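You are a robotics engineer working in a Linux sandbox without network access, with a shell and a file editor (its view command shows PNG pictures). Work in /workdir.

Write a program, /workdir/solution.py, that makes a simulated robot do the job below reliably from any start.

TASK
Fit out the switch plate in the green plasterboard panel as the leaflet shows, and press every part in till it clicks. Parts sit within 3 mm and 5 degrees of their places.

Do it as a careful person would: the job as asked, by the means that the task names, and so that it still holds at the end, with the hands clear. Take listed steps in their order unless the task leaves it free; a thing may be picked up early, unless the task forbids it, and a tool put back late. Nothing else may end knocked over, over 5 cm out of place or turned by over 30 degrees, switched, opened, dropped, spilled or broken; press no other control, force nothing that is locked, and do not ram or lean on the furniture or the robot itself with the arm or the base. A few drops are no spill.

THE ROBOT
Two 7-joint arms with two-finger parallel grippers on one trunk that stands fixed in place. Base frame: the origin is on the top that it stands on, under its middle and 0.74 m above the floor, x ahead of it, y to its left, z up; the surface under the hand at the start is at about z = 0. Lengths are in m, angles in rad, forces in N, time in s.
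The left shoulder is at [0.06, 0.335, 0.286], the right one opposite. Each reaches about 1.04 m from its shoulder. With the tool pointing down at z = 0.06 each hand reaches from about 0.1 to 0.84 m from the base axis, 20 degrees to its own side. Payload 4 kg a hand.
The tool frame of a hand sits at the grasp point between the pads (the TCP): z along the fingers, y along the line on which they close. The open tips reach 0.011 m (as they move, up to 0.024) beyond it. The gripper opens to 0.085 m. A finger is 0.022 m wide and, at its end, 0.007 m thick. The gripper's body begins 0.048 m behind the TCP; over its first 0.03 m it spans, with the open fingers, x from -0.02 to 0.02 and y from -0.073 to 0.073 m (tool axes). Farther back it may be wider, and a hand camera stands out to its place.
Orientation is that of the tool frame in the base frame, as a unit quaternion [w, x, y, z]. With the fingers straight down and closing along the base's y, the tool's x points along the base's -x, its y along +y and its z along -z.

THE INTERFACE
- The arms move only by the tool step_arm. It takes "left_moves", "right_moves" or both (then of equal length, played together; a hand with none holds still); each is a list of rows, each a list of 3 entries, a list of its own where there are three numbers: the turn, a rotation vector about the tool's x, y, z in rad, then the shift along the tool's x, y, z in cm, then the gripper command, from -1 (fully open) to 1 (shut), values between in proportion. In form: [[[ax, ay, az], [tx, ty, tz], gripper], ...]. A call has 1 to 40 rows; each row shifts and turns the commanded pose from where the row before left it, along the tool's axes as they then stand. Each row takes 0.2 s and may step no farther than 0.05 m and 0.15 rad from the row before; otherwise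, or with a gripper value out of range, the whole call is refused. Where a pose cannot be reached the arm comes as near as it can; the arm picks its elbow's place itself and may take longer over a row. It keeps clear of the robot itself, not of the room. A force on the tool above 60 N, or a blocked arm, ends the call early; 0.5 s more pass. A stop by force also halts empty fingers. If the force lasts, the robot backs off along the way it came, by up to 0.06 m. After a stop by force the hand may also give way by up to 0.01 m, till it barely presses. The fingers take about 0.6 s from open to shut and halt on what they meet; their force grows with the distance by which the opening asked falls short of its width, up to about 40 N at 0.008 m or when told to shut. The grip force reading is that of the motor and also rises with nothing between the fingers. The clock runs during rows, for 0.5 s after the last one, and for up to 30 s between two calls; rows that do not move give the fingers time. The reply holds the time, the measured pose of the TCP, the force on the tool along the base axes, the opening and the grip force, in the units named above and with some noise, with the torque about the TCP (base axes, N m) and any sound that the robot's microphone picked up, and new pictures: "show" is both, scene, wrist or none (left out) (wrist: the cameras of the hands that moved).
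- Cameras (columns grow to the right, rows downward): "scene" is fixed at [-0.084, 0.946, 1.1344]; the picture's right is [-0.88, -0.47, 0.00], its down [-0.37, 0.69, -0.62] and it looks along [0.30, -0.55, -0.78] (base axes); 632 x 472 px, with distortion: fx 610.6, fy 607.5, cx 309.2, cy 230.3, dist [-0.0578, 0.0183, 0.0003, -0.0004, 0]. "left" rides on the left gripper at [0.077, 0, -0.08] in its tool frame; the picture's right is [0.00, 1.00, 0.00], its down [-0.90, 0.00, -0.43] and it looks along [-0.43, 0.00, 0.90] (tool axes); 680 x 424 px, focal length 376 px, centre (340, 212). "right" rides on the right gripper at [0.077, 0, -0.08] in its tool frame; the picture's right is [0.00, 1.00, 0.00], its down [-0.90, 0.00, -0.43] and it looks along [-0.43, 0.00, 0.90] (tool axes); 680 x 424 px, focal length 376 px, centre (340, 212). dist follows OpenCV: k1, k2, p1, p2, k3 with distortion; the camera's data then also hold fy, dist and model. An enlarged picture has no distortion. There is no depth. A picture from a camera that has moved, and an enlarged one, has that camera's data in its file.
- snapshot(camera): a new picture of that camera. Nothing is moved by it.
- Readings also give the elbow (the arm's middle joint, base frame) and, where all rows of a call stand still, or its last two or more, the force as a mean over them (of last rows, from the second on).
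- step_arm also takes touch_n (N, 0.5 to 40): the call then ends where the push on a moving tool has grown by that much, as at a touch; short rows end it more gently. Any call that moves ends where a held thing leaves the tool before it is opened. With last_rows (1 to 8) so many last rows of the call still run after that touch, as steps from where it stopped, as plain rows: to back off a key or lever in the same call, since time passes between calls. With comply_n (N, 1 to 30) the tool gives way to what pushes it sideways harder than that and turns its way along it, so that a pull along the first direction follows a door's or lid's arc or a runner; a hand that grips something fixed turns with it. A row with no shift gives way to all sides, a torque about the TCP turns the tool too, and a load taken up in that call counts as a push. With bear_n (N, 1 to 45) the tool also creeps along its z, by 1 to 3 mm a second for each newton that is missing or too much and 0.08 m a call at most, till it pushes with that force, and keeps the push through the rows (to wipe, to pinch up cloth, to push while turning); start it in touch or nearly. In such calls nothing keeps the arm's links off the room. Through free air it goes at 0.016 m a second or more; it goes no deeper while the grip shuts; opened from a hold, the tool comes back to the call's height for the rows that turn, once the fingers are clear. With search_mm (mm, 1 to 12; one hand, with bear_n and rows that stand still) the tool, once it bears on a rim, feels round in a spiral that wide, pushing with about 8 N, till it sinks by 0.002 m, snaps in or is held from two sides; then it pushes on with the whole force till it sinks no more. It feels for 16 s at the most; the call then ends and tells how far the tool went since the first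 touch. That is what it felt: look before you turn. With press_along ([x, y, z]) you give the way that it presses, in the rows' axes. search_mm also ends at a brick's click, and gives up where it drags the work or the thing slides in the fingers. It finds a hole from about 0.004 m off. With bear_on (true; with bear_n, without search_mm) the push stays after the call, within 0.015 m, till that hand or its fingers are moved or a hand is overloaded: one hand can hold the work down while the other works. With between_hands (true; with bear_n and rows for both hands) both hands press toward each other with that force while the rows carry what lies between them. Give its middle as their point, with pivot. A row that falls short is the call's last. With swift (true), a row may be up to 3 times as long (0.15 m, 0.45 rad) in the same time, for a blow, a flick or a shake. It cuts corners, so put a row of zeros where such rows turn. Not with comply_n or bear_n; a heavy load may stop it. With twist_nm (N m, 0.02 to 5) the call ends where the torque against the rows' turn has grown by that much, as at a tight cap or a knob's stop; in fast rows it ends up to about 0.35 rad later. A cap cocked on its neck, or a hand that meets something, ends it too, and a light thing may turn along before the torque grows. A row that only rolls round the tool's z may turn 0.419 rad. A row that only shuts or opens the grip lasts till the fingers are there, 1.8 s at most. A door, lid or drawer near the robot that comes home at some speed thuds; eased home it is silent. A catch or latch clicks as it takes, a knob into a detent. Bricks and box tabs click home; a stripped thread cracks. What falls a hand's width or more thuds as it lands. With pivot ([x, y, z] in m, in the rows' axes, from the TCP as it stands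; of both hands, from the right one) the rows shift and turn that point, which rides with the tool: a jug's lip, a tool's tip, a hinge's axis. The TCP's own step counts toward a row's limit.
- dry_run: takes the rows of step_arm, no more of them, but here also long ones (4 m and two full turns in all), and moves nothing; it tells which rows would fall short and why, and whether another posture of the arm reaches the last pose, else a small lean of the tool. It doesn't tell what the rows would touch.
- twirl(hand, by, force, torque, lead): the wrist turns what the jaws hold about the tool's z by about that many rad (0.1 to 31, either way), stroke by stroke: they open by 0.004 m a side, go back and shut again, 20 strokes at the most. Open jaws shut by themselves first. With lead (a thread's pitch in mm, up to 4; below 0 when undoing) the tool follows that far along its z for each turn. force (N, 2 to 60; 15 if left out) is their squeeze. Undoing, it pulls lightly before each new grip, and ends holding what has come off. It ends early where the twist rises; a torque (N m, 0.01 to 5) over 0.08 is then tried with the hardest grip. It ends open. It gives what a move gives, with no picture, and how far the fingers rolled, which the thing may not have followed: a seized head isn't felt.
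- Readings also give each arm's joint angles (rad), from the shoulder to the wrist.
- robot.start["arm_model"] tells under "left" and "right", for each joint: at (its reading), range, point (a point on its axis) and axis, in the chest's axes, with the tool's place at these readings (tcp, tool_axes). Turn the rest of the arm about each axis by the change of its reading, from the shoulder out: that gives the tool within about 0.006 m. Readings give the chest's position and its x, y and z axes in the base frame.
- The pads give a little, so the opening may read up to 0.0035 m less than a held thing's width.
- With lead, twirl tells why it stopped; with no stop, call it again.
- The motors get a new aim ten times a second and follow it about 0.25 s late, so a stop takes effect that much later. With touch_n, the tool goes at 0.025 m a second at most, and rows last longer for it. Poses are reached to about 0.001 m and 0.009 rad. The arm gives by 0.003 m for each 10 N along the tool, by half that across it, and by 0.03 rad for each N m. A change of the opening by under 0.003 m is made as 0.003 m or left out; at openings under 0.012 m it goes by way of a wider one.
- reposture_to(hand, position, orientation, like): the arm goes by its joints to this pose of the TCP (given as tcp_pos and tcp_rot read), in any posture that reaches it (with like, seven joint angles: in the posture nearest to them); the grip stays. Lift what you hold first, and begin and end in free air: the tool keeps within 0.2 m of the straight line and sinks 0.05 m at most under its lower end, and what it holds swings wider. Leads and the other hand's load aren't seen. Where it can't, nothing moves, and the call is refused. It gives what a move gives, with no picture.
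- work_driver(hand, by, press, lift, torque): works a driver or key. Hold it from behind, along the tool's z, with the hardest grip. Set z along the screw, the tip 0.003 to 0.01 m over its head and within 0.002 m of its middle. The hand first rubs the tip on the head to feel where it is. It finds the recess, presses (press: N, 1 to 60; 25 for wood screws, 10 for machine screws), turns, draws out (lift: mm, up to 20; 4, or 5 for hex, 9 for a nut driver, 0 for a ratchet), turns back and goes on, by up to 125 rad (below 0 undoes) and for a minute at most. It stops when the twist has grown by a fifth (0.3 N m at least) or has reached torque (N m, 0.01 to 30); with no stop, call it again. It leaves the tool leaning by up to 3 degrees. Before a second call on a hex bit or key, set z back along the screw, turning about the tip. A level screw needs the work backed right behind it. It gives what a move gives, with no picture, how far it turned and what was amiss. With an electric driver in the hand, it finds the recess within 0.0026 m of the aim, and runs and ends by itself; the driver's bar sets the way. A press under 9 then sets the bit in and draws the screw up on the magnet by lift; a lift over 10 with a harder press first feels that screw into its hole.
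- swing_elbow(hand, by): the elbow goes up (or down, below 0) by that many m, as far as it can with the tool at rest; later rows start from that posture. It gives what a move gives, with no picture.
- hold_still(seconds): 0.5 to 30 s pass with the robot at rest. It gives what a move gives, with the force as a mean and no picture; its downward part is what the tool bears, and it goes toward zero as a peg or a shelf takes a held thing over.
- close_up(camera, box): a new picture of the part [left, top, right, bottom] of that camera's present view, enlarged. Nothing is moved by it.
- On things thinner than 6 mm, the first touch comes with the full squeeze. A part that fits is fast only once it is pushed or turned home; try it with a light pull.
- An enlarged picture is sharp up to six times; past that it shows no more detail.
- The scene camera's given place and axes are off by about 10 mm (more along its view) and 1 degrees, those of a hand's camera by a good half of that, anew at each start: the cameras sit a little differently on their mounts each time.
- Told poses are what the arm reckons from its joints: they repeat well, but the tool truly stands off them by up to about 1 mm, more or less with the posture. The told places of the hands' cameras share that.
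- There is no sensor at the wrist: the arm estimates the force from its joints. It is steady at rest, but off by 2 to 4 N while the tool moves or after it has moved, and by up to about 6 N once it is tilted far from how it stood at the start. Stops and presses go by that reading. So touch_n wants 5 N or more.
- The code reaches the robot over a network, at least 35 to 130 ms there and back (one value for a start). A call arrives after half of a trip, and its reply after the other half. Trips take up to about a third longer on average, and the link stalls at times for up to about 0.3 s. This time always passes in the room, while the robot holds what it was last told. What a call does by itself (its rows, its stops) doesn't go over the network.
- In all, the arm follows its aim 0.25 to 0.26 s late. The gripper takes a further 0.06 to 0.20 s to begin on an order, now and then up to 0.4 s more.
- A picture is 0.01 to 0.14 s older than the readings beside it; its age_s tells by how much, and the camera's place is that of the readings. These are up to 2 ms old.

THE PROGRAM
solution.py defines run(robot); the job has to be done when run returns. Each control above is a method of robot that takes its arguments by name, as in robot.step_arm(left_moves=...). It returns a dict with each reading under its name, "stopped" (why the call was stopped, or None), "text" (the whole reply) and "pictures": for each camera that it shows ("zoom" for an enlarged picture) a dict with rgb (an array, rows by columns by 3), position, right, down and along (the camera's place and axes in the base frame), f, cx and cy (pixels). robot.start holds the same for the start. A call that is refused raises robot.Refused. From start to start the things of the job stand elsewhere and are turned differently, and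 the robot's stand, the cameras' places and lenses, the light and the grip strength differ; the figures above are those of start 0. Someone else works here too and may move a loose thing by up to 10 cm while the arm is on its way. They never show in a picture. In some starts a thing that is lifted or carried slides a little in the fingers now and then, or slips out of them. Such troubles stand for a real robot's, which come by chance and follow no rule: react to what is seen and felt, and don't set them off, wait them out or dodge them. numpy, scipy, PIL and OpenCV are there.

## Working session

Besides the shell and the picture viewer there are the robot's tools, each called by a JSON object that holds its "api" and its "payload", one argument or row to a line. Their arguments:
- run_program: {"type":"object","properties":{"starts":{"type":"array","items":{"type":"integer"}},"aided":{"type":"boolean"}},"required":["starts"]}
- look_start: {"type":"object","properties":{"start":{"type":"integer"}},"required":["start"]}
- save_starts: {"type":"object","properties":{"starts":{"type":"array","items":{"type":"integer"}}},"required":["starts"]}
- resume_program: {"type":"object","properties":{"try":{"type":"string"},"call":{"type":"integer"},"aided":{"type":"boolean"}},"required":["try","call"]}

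Start 0 reads:
time_s: 0.0
left_tcp_pos: [0.4228, 0.1807, 0.3522]
left_tcp_rot: [-0.001, 0.0, 1.0, 0.0]
left_ft_force: [0.0, 0.0, 0.0]
left_moment: [0.0, 0.0, 0.0]
left_opening: 0.0853
left_grip_force: 0.1
left_joint angles: [-0.003, 0.229, -0.503, 1.484, 0.11, 1.459, 2.641]
left_elbow: [0.1519, 0.3362, 0.6961]
right_tcp_pos: [0.4401, -0.133, 0.3014]
right_tcp_rot: [0.0, 0.0, 1.0, 0.001]
right_ft_force: [0.0, 0.0, 0.0]
right_moment: [0.0, 0.0, 0.0]
right_opening: 0.0853
right_grip_force: 0.2
right_joint angles: [0.03, 0.365, -0.637, 1.506, 0.218, 1.342, 2.457]
right_elbow: [0.2068, -0.3319, 0.6799]
chest position: [-0.0001, 0.0001, 0.2859]
chest axes: [[1.0, -0.0002, 0.0], [0.0002, 1.0, 0.0], [0.0, 0.0, 1.0]]
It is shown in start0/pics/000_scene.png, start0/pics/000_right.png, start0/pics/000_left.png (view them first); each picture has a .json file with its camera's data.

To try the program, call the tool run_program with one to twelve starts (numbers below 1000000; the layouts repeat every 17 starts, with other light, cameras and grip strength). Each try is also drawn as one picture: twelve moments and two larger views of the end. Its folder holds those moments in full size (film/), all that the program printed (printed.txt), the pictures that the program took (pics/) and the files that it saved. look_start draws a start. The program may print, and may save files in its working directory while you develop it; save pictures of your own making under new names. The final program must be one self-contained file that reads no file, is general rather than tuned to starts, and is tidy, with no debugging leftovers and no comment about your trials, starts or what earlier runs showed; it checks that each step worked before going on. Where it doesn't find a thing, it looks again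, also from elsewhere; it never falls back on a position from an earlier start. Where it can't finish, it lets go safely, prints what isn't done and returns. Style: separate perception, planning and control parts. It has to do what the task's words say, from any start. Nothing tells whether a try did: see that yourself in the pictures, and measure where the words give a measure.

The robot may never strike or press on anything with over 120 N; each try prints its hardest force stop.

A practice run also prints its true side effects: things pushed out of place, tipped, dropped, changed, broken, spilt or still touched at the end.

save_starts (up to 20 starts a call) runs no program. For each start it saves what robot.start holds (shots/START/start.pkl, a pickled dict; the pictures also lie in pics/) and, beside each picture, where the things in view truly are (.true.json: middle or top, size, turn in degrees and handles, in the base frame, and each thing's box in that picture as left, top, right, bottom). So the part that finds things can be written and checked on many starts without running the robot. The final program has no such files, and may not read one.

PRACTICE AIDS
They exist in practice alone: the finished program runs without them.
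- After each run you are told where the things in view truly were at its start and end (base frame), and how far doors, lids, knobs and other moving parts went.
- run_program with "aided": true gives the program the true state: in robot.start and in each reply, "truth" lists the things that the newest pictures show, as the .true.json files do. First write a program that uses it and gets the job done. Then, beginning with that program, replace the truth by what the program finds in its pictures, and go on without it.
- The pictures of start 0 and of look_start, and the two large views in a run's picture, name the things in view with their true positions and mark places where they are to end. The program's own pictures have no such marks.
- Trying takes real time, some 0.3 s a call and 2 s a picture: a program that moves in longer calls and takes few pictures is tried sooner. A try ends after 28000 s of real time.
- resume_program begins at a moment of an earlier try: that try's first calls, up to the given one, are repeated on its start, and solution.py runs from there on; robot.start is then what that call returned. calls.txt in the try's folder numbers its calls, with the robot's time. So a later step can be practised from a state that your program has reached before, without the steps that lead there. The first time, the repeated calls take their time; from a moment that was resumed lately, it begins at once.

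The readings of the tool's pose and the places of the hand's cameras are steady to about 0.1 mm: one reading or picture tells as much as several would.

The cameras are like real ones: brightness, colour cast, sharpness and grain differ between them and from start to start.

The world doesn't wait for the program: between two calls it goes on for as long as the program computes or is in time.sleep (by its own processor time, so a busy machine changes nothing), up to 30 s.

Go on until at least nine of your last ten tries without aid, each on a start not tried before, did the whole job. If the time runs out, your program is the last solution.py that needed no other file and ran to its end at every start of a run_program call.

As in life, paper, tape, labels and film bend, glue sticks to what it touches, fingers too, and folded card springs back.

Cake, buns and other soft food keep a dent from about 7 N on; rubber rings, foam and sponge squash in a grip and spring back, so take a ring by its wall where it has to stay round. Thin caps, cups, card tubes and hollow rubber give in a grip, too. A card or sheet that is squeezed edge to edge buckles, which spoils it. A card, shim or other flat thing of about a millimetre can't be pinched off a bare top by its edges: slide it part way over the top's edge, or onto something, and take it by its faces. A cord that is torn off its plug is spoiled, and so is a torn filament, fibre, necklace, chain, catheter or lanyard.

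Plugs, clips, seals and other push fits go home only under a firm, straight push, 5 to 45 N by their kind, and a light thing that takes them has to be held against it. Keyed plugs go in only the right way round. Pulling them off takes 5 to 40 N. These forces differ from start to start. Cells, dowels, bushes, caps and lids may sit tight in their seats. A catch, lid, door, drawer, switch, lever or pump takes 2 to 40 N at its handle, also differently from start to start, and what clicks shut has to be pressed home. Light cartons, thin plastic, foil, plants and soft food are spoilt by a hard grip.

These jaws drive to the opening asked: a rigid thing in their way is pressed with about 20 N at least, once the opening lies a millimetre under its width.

```bash
cd /workdir; ls -laR . | head -50; cat start0/pics/*.json; nproc; python3 -c "import sys, cv2, numpy, scipy; print(sys.version, cv2.__version__, numpy.__version__, scipy.__version__)"
```

```text
.:
total 16
drwxr-xr-x  4 agent agent 4096 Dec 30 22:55 .
drwxr-xr-x 22 root  root  4096 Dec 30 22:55 ..
drwxr-xr-x  2 agent agent 4096 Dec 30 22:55 pics
drwxr-xr-x  3 agent agent 4096 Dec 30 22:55 start0

./pics:
total 8
drwxr-xr-x 2 agent agent 4096 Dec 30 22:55 .
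drwxr-xr-x 4 agent agent 4096 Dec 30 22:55 ..

./start0:
total 12
drwxr-xr-x 3 agent agent 4096 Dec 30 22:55 .
drwxr-xr-x 4 agent agent 4096 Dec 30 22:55 ..
drwxr-xr-x 2 agent agent 4096 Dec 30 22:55 pics

./start0/pics:
total 1160
drwxr-xr-x 2 agent agent   4096 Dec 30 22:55 .
drwxr-xr-x 3 agent agent   4096 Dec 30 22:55 ..
-rw-r--r-- 1 agent agent    194 Jan  1  1970 000_left.json
-rw-r--r-- 1 agent agent 376814 Jan  1  1970 000_left.png
-rw-r--r-- 1 agent agent    197 Jan  1  1970 000_right.json
-rw-r--r-- 1 agent agent 357622 Jan  1  1970 000_right.png
-rw-r--r-- 1 agent agent    276 Jan  1  1970 000_scene.json
-rw-r--r-- 1 agent agent 429918 Jan  1  1970 000_scene.png
{"position": [0.3455, 0.1804, 0.4324], "right": [-0.0006, 1.0, 0.0006], "down": [0.9037, 0.0002, 0.4281], "along": [0.4281, 0.0008, -0.9037], "f": 375.7, "cx": 340.0, "cy": 212.0, "age_s": 0.08}{"position": [0.3628, -0.1333, 0.3807], "right": [-0.0008, 1.0, 0.0019], "down": [0.9028, -0.0001, 0.4301], "along": [0.4301, 0.0019, -0.9028], "f": 375.7, "cx": 340.0, "cy": 212.0, "age_s": 0.084}{"position": [-0.084, 0.946, 1.1344], "right": [-0.8801, -0.4747, 0.0], "down": [-0.3712, 0.6882, -0.6233], "along": [0.2959, -0.5486, -0.782], "f": 610.6, "cx": 309.2, "cy": 230.3, "fy": 607.5, "dist": [-0.0578, 0.0183, 0.0003, -0.0004, 0], "model": "radial", "age_s": 0.098}2
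3.13.15 (main, Aug  5 2026, 12:25:43) [GCC 15.3.0] 4.12.0 2.3.5 1.16.1
```

View /workdir/start0/pics/000_scene.png

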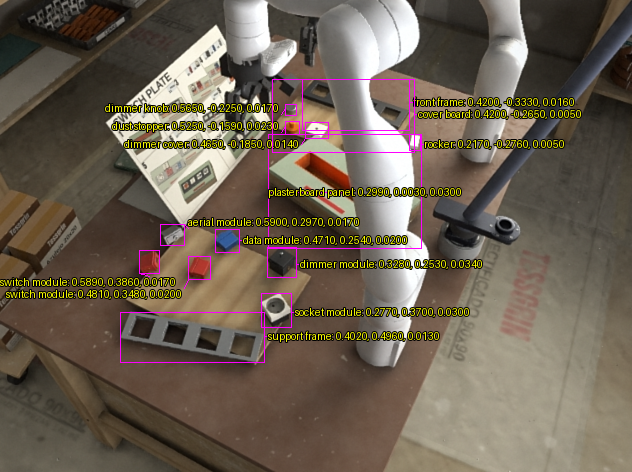

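View /workdir/start0/pics/000_right.png

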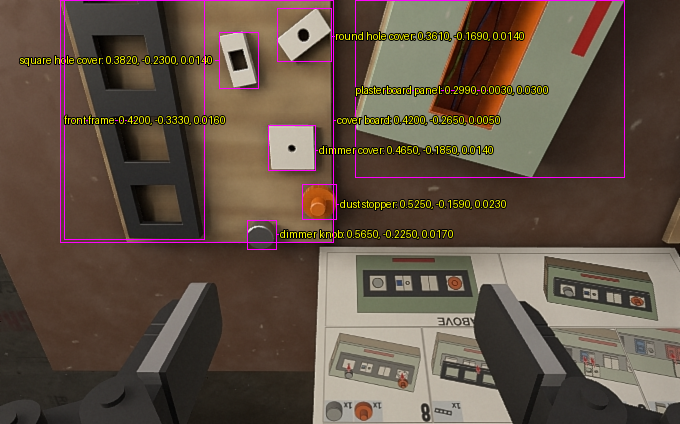

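View /workdir/start0/pics/000_left.png

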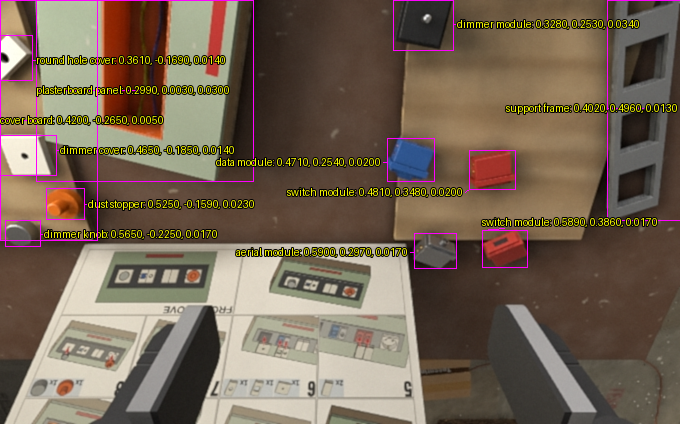

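{"api": "save_starts", "payload": {
  "starts": [0,1,2,3,4,5,6,7,8,9,10,11,12,13,14,15,16]
}}

```text
shots/0: start.pkl, pics/000_scene.true.json, pics/000_right.true.json, pics/000_left.true.json
shots/1: start.pkl, pics/000_scene.true.json, pics/000_right.true.json, pics/000_left.true.json
shots/2: start.pkl, pics/000_scene.true.json, pics/000_right.true.json, pics/000_left.true.json
shots/3: start.pkl, pics/000_scene.true.json, pics/000_right.true.json, pics/000_left.true.json
shots/4: start.pkl, pics/000_scene.true.json, pics/000_right.true.json, pics/000_left.true.json
shots/5: start.pkl, pics/000_scene.true.json, pics/000_right.true.json, pics/000_left.true.json
shots/6: start.pkl, pics/000_scene.true.json, pics/000_right.true.json, pics/000_left.true.json
shots/7: start.pkl, pics/000_scene.true.json, pics/000_right.true.json, pics/000_left.true.json
shots/8: start.pkl, pics/000_scene.true.json, pics/000_right.true.json, pics/000_left.true.json
shots/9: start.pkl, pics/000_scene.true.json, pics/000_right.true.json, pics/000_left.true.json
shots/10: start.pkl, pics/000_scene.true.json, pics/000_right.true.json, pics/000_left.true.json
shots/11: start.pkl, pics/000_scene.true.json, pics/000_right.true.json, pics/000_left.true.json
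shots/12: start.pkl, pics/000_scene.true.json, pics/000_right.true.json, pics/000_left.true.json
shots/13: start.pkl, pics/000_scene.true.json, pics/000_right.true.json, pics/000_left.true.json
shots/14: start.pkl, pics/000_scene.true.json, pics/000_right.true.json, pics/000_left.true.json
shots/15: start.pkl, pics/000_scene.true.json, pics/000_right.true.json, pics/000_left.true.json
shots/16: start.pkl, pics/000_scene.true.json, pics/000_right.true.json, pics/000_left.true.json
```

{"api": "look_start", "payload": {
  "start": 1
}}

```text
time_s: 0.0
left_tcp_pos: [0.4372, 0.1418, 0.3161]
left_tcp_rot: [0.0, 0.001, 1.0, -0.001]
left_ft_force: [0.0, 0.0, 0.0]
left_moment: [0.0, 0.0, 0.0]
left_opening: 0.0852
left_grip_force: 0.0
left_joint angles: [0.148, 0.305, -0.426, 1.496, 0.127, 1.367, 2.56]
left_elbow: [0.184, 0.318, 0.6879]
right_tcp_pos: [0.4916, -0.232, 0.3225]
right_tcp_rot: [0.001, 0.001, 1.0, 0.0]
right_ft_force: [0.0, 0.0, 0.0]
right_moment: [0.0, 0.0, 0.0]
right_opening: 0.0852
right_grip_force: 0.0
right_joint angles: [-0.461, 0.562, -1.18, 1.396, 0.517, 1.517, 2.454]
right_elbow: [0.252, -0.4361, 0.6451]
chest position: [0.0001, -0.0, 0.2857]
chest axes: [[1.0, -0.0002, 0.0], [0.0002, 1.0, 0.0], [0.0, 0.0, 1.0]]
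pictures: runs/002_start1/pics/000_scene.png, runs/002_start1/pics/000_right.png, runs/002_start1/pics/000_left.png
```

```bash
cd /workdir; ls -R shots/0 runs; cat shots/0/pics/000_scene.true.json; echo; python3 -c "
import pickle
d=pickle.load(open('shots/0/start.pkl','rb'))
for k,v in d.items():
    if k=='pictures':
        for c,p in v.items(): print(c,{a:(b if a!='rgb' else b.shape) for a,b in p.items()})
    else: print(k,':',v)
"
```

```text
runs:
002_start1

runs/002_start1:
pics

runs/002_start1/pics:
000_left.json
000_left.png
000_right.json
000_right.png
000_scene.json
000_scene.png

shots/0:
pics
start.pkl

shots/0/pics:
000_left.json
000_left.png
000_left.true.json
000_right.json
000_right.png
000_right.true.json
000_scene.json
000_scene.png
000_scene.true.json
{"time_s": 0.0, "things": [{"name": "plasterboard panel", "centre": [0.299, 0.003, 0.03], "size": [0.33, 0.17, 0.06], "yaw": 165.0, "tilt": 0, "foot_top_z": [0.0, 0.06], "box": [268, 134, 421, 248]}, {"name": "support frame", "centre": [0.402, 0.496, 0.013], "size": [0.286, 0.06, 0.011], "yaw": 16.0, "tilt": 7, "foot_top_z": [-0.001, 0.027], "box": [120, 312, 264, 362]}, {"name": "socket module", "centre": [0.277, 0.37, 0.03], "size": [0.045, 0.045, 0.041], "yaw": 149.0, "tilt": 0, "foot_top_z": [0.009, 0.05], "box": [261, 293, 291, 327]}, {"name": "switch module", "centre": [0.589, 0.386, 0.017], "size": [0.022, 0.045, 0.036], "yaw": 9.0, "tilt": 72, "foot_top_z": [-0.002, 0.037], "box": [139, 250, 159, 273]}, {"name": "switch module", "centre": [0.481, 0.348, 0.02], "size": [0.022, 0.045, 0.036], "yaw": -168.0, "tilt": 86, "foot_top_z": [0.007, 0.032], "box": [188, 256, 210, 279]}, {"name": "rocker", "centre": [0.217, -0.276, 0.005], "size": [0.022, 0.045, 0.009], "yaw": 13.0, "tilt": 0, "foot_top_z":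 [0.0, 0.009], "box": [409, 134, 420, 150]}, {"name": "aerial module", "centre": [0.59, 0.297, 0.017], "size": [0.022, 0.045, 0.042], "yaw": -14.0, "tilt": 69, "foot_top_z": [-0.002, 0.037], "box": [160, 224, 184, 245]}, {"name": "data module", "centre": [0.471, 0.254, 0.02], "size": [0.022, 0.045, 0.041], "yaw": 162.0, "tilt": 86, "foot_top_z": [0.007, 0.032], "box": [215, 229, 239, 252]}, {"name": "dimmer module", "centre": [0.328, 0.253, 0.034], "size": [0.045, 0.045, 0.05], "yaw": -100.0, "tilt": 0, "foot_top_z": [0.009, 0.059], "box": [267, 247, 296, 277]}, {"name": "round hole cover", "centre": [0.361, -0.169, 0.014], "size": [0.022, 0.045, 0.009], "yaw": -145.0, "tilt": 0, "foot_top_z": [0.009, 0.018]}, {"name": "square hole cover", "centre": [0.382, -0.23, 0.014], "size": [0.022, 0.045, 0.009], "yaw": 101.0, "tilt": 0, "foot_top_z": [0.009, 0.018]}, {"name": "dimmer cover", "centre": [0.465, -0.185, 0.014], "size": [0.045, 0.045, 0.009], "yaw": -90.0, "tilt": 0, "foot_top_z": [0.009, 0.018], "box": [305, 122, 328, 138]}, {"name": "front frame", "centre": [0.42, -0.333, 0.016], "size": [0.296, 0.08, 0.013], "yaw": 0.0, "tilt": 0, "foot_top_z": [0.009, 0.022], "box": [302, 79, 409, 130]}, {"name": "dimmer knob", "centre": [0.565, -0.225, 0.017], "size": [0.03, 0.03, 0.016], "yaw": -114.0, "tilt": 0, "foot_top_z": [0.009, 0.025], "box": [285, 104, 296, 115]}, {"name": "dust stopper", "centre": [0.525, -0.159, 0.023], "size": [0.037, 0.037, 0.027], "yaw": -167.0, "tilt": 0, "foot_top_z": [0.009, 0.036], "box": [285, 121, 299, 134]}, {"name": "cover board", "centre": [0.42, -0.265, 0.005], "size": [0.24, 0.32, 0.009], "yaw": -90.0, "tilt": 0, "foot_top_z": [0.0, 0.009], "box": [272, 79, 414, 152]}]}
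stopped : None
text : time_s: 0.0
left_tcp_pos: [0.4228, 0.1807, 0.3522]
left_tcp_rot: [-0.001, 0.0, 1.0, 0.0]
left_ft_force: [0.0, 0.0, 0.0]
left_moment: [0.0, 0.0, 0.0]
left_opening: 0.0853
left_grip_force: 0.1
left_joint angles: [-0.003, 0.229, -0.503, 1.484, 0.11, 1.459, 2.641]
left_elbow: [0.1519, 0.3362, 0.6961]
right_tcp_pos: [0.4401, -0.133, 0.3014]
right_tcp_rot: [0.0, 0.0, 1.0, 0.001]
right_ft_force: [0.0, 0.0, 0.0]
right_moment: [0.0, 0.0, 0.0]
right_opening: 0.0853
right_grip_force: 0.2
right_joint angles: [0.03, 0.365, -0.637, 1.506, 0.218, 1.342, 2.457]
right_elbow: [0.2068, -0.3319, 0.6799]
chest position: [-0.0001, 0.0001, 0.2859]
chest axes: [[1.0, -0.0002, 0.0], [0.0002, 1.0, 0.0], [0.0, 0.0, 1.0]]
time_s : 0.0
left_tcp_pos : [0.4228, 0.1807, 0.3522]
left_tcp_rot : [-0.001, 0.0, 1.0, 0.0]
left_ft_force : [0.0, 0.0, 0.0]
left_moment : [0.0, 0.0, 0.0]
left_opening : 0.0853
left_grip_force : 0.1
left_joint angles : [-0.003, 0.229, -0.503, 1.484, 0.11, 1.459, 2.641]
left_elbow : [0.1519, 0.3362, 0.6961]
right_tcp_pos : [0.4401, -0.133, 0.3014]
right_tcp_rot : [0.0, 0.0, 1.0, 0.001]
right_ft_force : [0.0, 0.0, 0.0]
right_moment : [0.0, 0.0, 0.0]
right_opening : 0.0853
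right_grip_force : 0.2
right_joint angles : [0.03, 0.365, -0.637, 1.506, 0.218, 1.342, 2.457]
right_elbow : [0.2068, -0.3319, 0.6799]
chest position : [-0.0001, 0.0001, 0.2859]
chest axes : [[1.0, -0.0002, 0.0], [0.0002, 1.0, 0.0], [0.0, 0.0, 1.0]]
scene {'position': array([-0.084 ,  0.946 ,  1.1344]), 'right': array([-0.8801, -0.4747,  0.    ]), 'down': array([-0.3712,  0.6882, -0.6233]), 'along': array([ 0.2959, -0.5486, -0.782 ]), 'f': 610.6, 'cx': 309.2, 'cy': 230.3, 'fy': 607.5, 'dist': array([-0.0578,  0.0183,  0.0003, -0.0004,  0.    ]), 'model': 'radial', 'age_s': 0.098, 'rgb': (472, 632, 3)}
right {'position': array([ 0.3628, -0.1333,  0.3807]), 'right': array([-8.0e-04,  1.0e+00,  1.9e-03]), 'down': array([ 9.028e-01, -1.000e-04,  4.301e-01]), 'along': array([ 0.4301,  0.0019, -0.9028]), 'f': 375.7, 'cx': 340.0, 'cy': 212.0, 'age_s': 0.084, 'rgb': (424, 680, 3)}
left {'position': array([0.3455, 0.1804, 0.4324]), 'right': array([-6.e-04,  1.e+00,  6.e-04]), 'down': array([9.037e-01, 2.000e-04, 4.281e-01]), 'along': array([ 4.281e-01,  8.000e-04, -9.037e-01]), 'f': 375.7, 'cx': 340.0, 'cy': 212.0, 'age_s': 0.08, 'rgb': (424, 680, 3)}
arm_model : {'left': {'at': [-0.00332, 0.22846, -0.50248, 1.48336, 0.10926, 1.45962, 2.64103], 'range': [[-3.05433, 3.05433], [-2.19911, 2.19911], [-3.05433, 3.05433], [0.03491, 2.53073], [-3.05433, 3.05433], [-2.04204, 2.04204], [-3.05433, 3.05433]], 'point': [[0.06, 0.33, -0.1283], [0.06, 0.3354, 0.0], [0.1076, 0.3419, 0.205], [0.1523, 0.3365, 0.4106], [0.331, 0.2315, 0.3878], [0.4232, 0.1808, 0.3759], [0.4229, 0.1807, 0.2084]], 'axis': [[0.0, 0.0, -1.0], [-0.0034, 1.0, 0.0], [0.2264, 0.0008, 0.974], [0.4661, 0.878, -0.109], [0.8718, -0.4768, -0.1126], [0.4798, 0.8774, -0.0006], [-0.0017, 0.0002, -1.0]], 'slides': [False, False, False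, False, False, False, False], 'tcp': [0.4226, 0.1808, 0.0664], 'tool_axes': [[-1.0, -0.0002, 0.0017], [-0.0002, 1.0, 0.0002], [-0.0017, 0.0002, -1.0]]}, 'right': {'at': [0.0295, 0.36442, -0.63705, 1.50622, 0.21869, 1.34198, 2.45725], 'range': [[-3.05433, 3.05433], [-2.19911, 2.19911], [-3.05433, 3.05433], [0.03491, 2.53073], [-3.05433, 3.05433], [-2.04204, 2.04204], [-3.05433, 3.05433]], 'point': [[0.06, -0.33, -0.1283], [0.0602, -0.3354, 0.0], [0.1353, -0.3395, 0.1966], [0.2066, -0.3323, 0.3945], [0.3602, -0.1989, 0.3488], [0.44, -0.1335, 0.3249], [0.44, -0.1331, 0.1575]], 'axis': [[0.0, 0.0, 1.0], [-0.0295, 0.9996, 0.0], [-0.3563, -0.0105, -0.9343], [-0.5792, 0.7871, 0.212], [-0.7546, -0.6161, 0.2257], [-0.6323, 0.7747, 0.0008], [-0.0005, -0.0014, 1.0]], 'slides': [False, False, False, False, False, False, False], 'tcp': [0.44, -0.1329, 0.0154], 'tool_axes': [[-1.0, -0.0002, -0.0005], [-0.0002, 1.0, 0.0014], [0.0005, 0.0014, -1.0]]}}
```

View /workdir/runs/002_start1/pics/000_scene.png

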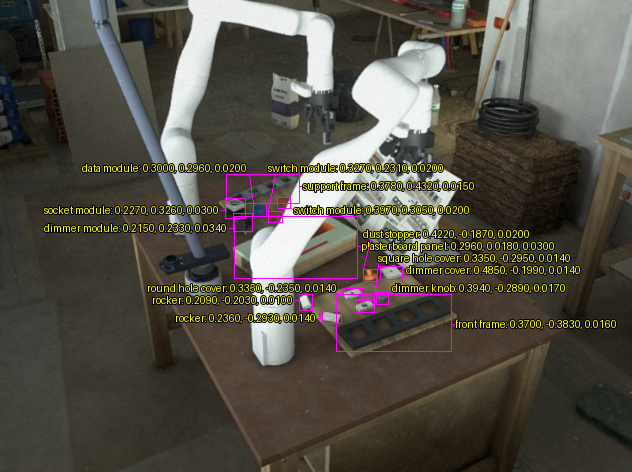

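```bash
cd /workdir; mkdir -p v; python3 -c "
import pickle,numpy as np,cv2,json
for g in range(0,17,3):
    rows=[]
    for s in range(g,min(g+3,17)):
        d=pickle.load(open(f'shots/{s}/start.pkl','rb'))
        ims=[]
        for c in ['scene','left','right']:
            im=d['pictures'][c]['rgb'][:,:,::-1].copy()
            h,w=im.shape[:2]
            cv2.putText(im,f'{s} {c} {w}x{h} f={d[\"pictures\"][c][\"f\"]}',(5,20),0,0.6,(0,255,255),2)
            can=np.zeros((480,680,3),np.uint8); im=im[:480,:680]; can[:im.shape[0],:im.shape[1]]=im
            ims.append(can)
        rows.append(np.hstack(ims))
    cv2.imwrite(f'v/m{g}.jpg',np.vstack(rows),[1,88])
"
python3 -c "
import json
for s in range(17):
    T={}
    for c in ['scene','left','right']:
        for t in json.load(open(f'/workdir/shots/{s}/pics/000_{c}.true.json'))['things']:
            T[(t['name'],tuple(t['centre']))]=t
    if s<5:
      print('---',s)
      for k in sorted(T): t=T[k]; print('  ',t['name'],t['centre'],t['size'],t['yaw'],t['tilt'],t['foot_top_z'], {a:b for a,b in t.items() if a not in ('name','centre','size','yaw','tilt','foot_top_z','box')})
"
```

```text
--- 0
   aerial module [0.59, 0.297, 0.017] [0.022, 0.045, 0.042] -14.0 69 [-0.002, 0.037] {}
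   cover board [0.42, -0.265, 0.005] [0.24, 0.32, 0.009] -90.0 0 [0.0, 0.009] {}
   data module [0.471, 0.254, 0.02] [0.022, 0.045, 0.041] 162.0 86 [0.007, 0.032] {}
   dimmer cover [0.465, -0.185, 0.014] [0.045, 0.045, 0.009] -90.0 0 [0.009, 0.018] {}
   dimmer knob [0.565, -0.225, 0.017] [0.03, 0.03, 0.016] -114.0 0 [0.009, 0.025] {}
   dimmer module [0.328, 0.253, 0.034] [0.045, 0.045, 0.05] -100.0 0 [0.009, 0.059] {}
   dust stopper [0.525, -0.159, 0.023] [0.037, 0.037, 0.027] -167.0 0 [0.009, 0.036] {}
   front frame [0.42, -0.333, 0.016] [0.296, 0.08, 0.013] 0.0 0 [0.009, 0.022] {}
   plasterboard panel [0.299, 0.003, 0.03] [0.33, 0.17, 0.06] 165.0 0 [0.0, 0.06] {}
   rocker [0.217, -0.276, 0.005] [0.022, 0.045, 0.009] 13.0 0 [0.0, 0.009] {}
   round hole cover [0.361, -0.169, 0.014] [0.022, 0.045, 0.009] -145.0 0 [0.009, 0.018] {}
   socket module [0.277, 0.37, 0.03] [0.045, 0.045, 0.041] 149.0 0 [0.009, 0.05] {}
   square hole cover [0.382, -0.23, 0.014] [0.022, 0.045, 0.009] 101.0 0 [0.009, 0.018] {}
   support frame [0.402, 0.496, 0.013] [0.286, 0.06, 0.011] 16.0 7 [-0.001, 0.027] {}
   switch module [0.481, 0.348, 0.02] [0.022, 0.045, 0.036] -168.0 86 [0.007, 0.032] {}
   switch module [0.589, 0.386, 0.017] [0.022, 0.045, 0.036] 9.0 72 [-0.002, 0.037] {}
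--- 1
   aerial module [0.545, 0.275, 0.016] [0.022, 0.045, 0.042] 14.0 93 [-0.001, 0.033] {}
   data module [0.3, 0.296, 0.02] [0.022, 0.045, 0.041] -25.0 86 [0.007, 0.032] {}
   dimmer cover [0.485, -0.199, 0.014] [0.045, 0.045, 0.009] 83.0 0 [0.009, 0.018] {}
   dimmer knob [0.394, -0.289, 0.017] [0.03, 0.03, 0.016] -78.0 0 [0.009, 0.025] {}
   dimmer module [0.215, 0.233, 0.034] [0.045, 0.045, 0.05] 38.0 0 [0.009, 0.059] {}
   dust stopper [0.422, -0.187, 0.02] [0.037, 0.037, 0.027] -172.0 29 [-0.002, 0.042] {}
   front frame [0.37, -0.383, 0.016] [0.296, 0.08, 0.013] 0.0 0 [0.009, 0.022] {}
   plasterboard panel [0.296, 0.018, 0.03] [0.33, 0.17, 0.06] 13.0 0 [0.0, 0.06] {}
   rocker [0.209, -0.203, 0.01] [0.022, 0.045, 0.009] -15.0 36 [0.0, 0.02] {}
   rocker [0.236, -0.293, 0.014] [0.022, 0.045, 0.009] 44.0 0 [0.009, 0.018] {}
   round hole cover [0.335, -0.235, 0.014] [0.022, 0.045, 0.009] -90.0 0 [0.009, 0.018] {}
   socket module [0.227, 0.326, 0.03] [0.045, 0.045, 0.041] 17.0 0 [0.009, 0.05] {}
   square hole cover [0.335, -0.295, 0.014] [0.022, 0.045, 0.009] -90.0 0 [0.009, 0.018] {}
   support frame [0.378, 0.432, 0.015] [0.286, 0.06, 0.011] 15.0 0 [0.009, 0.02] {}
   switch module [0.327, 0.231, 0.02] [0.022, 0.045, 0.036] 51.0 86 [0.007, 0.032] {}
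   switch module [0.397, 0.305, 0.02] [0.022, 0.045, 0.036] 28.0 86 [0.007, 0.032] {}
--- 2
   aerial module [0.272, 0.367, 0.02] [0.022, 0.045, 0.042] -36.0 86 [0.007, 0.032] {}
   data module [0.375, 0.246, 0.017] [0.022, 0.045, 0.041] -78.0 79 [-0.002, 0.037] {}
   dimmer cover [0.575, -0.262, 0.014] [0.045, 0.045, 0.009] 41.0 0 [0.009, 0.018] {}
   dimmer knob [0.462, -0.164, 0.017] [0.03, 0.03, 0.016] 37.0 0 [0.009, 0.025] {}
   dimmer module [0.529, 0.238, 0.029] [0.045, 0.045, 0.05] 16.0 17 [-0.001, 0.06] {}
   dust stopper [0.307, -0.227, 0.023] [0.037, 0.037, 0.027] -103.0 0 [0.009, 0.036] {}
   front frame [0.375, -0.394, 0.015] [0.296, 0.08, 0.013] 29.0 5 [0.0, 0.03] {}
   plasterboard panel [0.328, 0.09, 0.03] [0.33, 0.17, 0.06] -176.0 0 [0.0, 0.06] {}
   rocker [0.183, -0.265, 0.005] [0.022, 0.045, 0.009] 47.0 0 [0.0, 0.009] {}
   rocker [0.343, -0.139, 0.011] [0.022, 0.045, 0.009] 119.0 21 [0.0, 0.023] {}
   round hole cover [0.522, -0.161, 0.014] [0.022, 0.045, 0.009] 125.0 0 [0.009, 0.018] {}
   socket module [0.565, 0.379, 0.03] [0.045, 0.045, 0.041] -6.0 0 [0.009, 0.05] {}
   square hole cover [0.498, -0.237, 0.014] [0.022, 0.045, 0.009] -116.0 0 [0.009, 0.018] {}
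   support frame [0.405, 0.457, 0.015] [0.286, 0.06, 0.011] 2.0 0 [0.009, 0.02] {}
   switch module [0.254, 0.265, 0.019] [0.022, 0.045, 0.036] -88.0 89 [0.007, 0.031] {}
   switch module [0.38, 0.369, 0.02] [0.022, 0.045, 0.036] -120.0 86 [0.007, 0.032] {}
--- 3
   aerial module [0.473, 0.245, 0.02] [0.022, 0.045, 0.042] 30.0 86 [0.007, 0.032] {}
   data module [0.541, 0.127, 0.014] [0.022, 0.045, 0.041] -72.0 111 [-0.003, 0.032] {}
   dimmer cover [0.31, -0.347, 0.014] [0.045, 0.045, 0.009] -159.0 0 [0.009, 0.018] {}
   dimmer knob [0.486, -0.276, 0.017] [0.03, 0.03, 0.016] -66.0 0 [0.009, 0.025] {}
   dimmer module [0.552, 0.266, 0.034] [0.045, 0.045, 0.05] 110.0 0 [0.009, 0.059] {}
   dust stopper [0.505, -0.347, 0.023] [0.037, 0.037, 0.027] -90.0 0 [0.009, 0.036] {}
   front frame [0.515, -0.466, 0.014] [0.296, 0.08, 0.013] -176.0 6 [0.0, 0.027] {}
   plasterboard panel [0.385, -0.054, 0.03] [0.33, 0.17, 0.06] -93.0 0 [0.0, 0.06] {}
   rocker [0.235, -0.347, 0.009] [0.022, 0.045, 0.009] 128.0 25 [0.0, 0.017] {}
   rocker [0.316, -0.437, 0.014] [0.022, 0.045, 0.009] -69.0 0 [0.009, 0.018] {}
   round hole cover [0.385, -0.285, 0.014] [0.022, 0.045, 0.009] -90.0 0 [0.009, 0.018] {}
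   socket module [0.284, 0.237, 0.03] [0.045, 0.045, 0.041] 168.0 0 [0.009, 0.05] {}
   square hole cover [0.446, -0.337, 0.014] [0.022, 0.045, 0.009] 82.0 0 [0.009, 0.018] {}
   support frame [0.42, 0.345, 0.015] [0.286, 0.06, 0.011] 0.0 0 [0.009, 0.02] {}
   switch module [0.38, 0.272, 0.02] [0.022, 0.045, 0.036] -45.0 86 [0.007, 0.032] {}
   switch module [0.45, 0.163, 0.02] [0.022, 0.045, 0.036] -72.0 86 [0.007, 0.032] {}
--- 4
   aerial module [0.525, 0.435, 0.02] [0.022, 0.045, 0.042] 79.0 86 [0.007, 0.032] {}
   data module [0.54, 0.365, 0.02] [0.022, 0.045, 0.041] -2.0 86 [0.007, 0.032] {}
   dimmer cover [0.329, -0.228, 0.014] [0.045, 0.045, 0.009] -29.0 0 [0.009, 0.018] {}
   dimmer knob [0.581, -0.192, 0.017] [0.03, 0.03, 0.016] 87.0 0 [0.009, 0.025] {}
   dimmer module [0.337, 0.326, 0.034] [0.045, 0.045, 0.05] -11.0 0 [0.009, 0.059] {}
   dust stopper [0.517, -0.227, 0.023] [0.037, 0.037, 0.027] -90.0 0 [0.009, 0.036] {}
   front frame [0.432, -0.312, 0.016] [0.296, 0.08, 0.013] 0.0 0 [0.009, 0.022] {}
   plasterboard panel [0.337, 0.132, 0.03] [0.33, 0.17, 0.06] -162.0 0 [0.0, 0.06] {}
   rocker [0.231, -0.287, 0.005] [0.022, 0.045, 0.009] 1.0 0 [0.0, 0.009] {}
   rocker [0.517, -0.16, 0.014] [0.022, 0.045, 0.009] -135.0 0 [0.009, 0.018] {}
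   round hole cover [0.326, -0.136, 0.014] [0.022, 0.045, 0.009] -136.0 0 [0.009, 0.018] {}
   socket module [0.276, 0.388, 0.03] [0.045, 0.045, 0.041] -93.0 0 [0.009, 0.05] {}
   square hole cover [0.44, -0.224, 0.014] [0.022, 0.045, 0.009] 134.0 0 [0.009, 0.018] {}
   support frame [0.51, 0.52, 0.011] [0.286, 0.06, 0.011] -178.0 10 [-0.001, 0.023] {}
   switch module [0.443, 0.31, 0.02] [0.022, 0.045, 0.036] -12.0 86 [0.007, 0.032] {}
   switch module [0.484, 0.382, 0.02] [0.022, 0.045, 0.036] -79.0 86 [0.007, 0.032] {}
```

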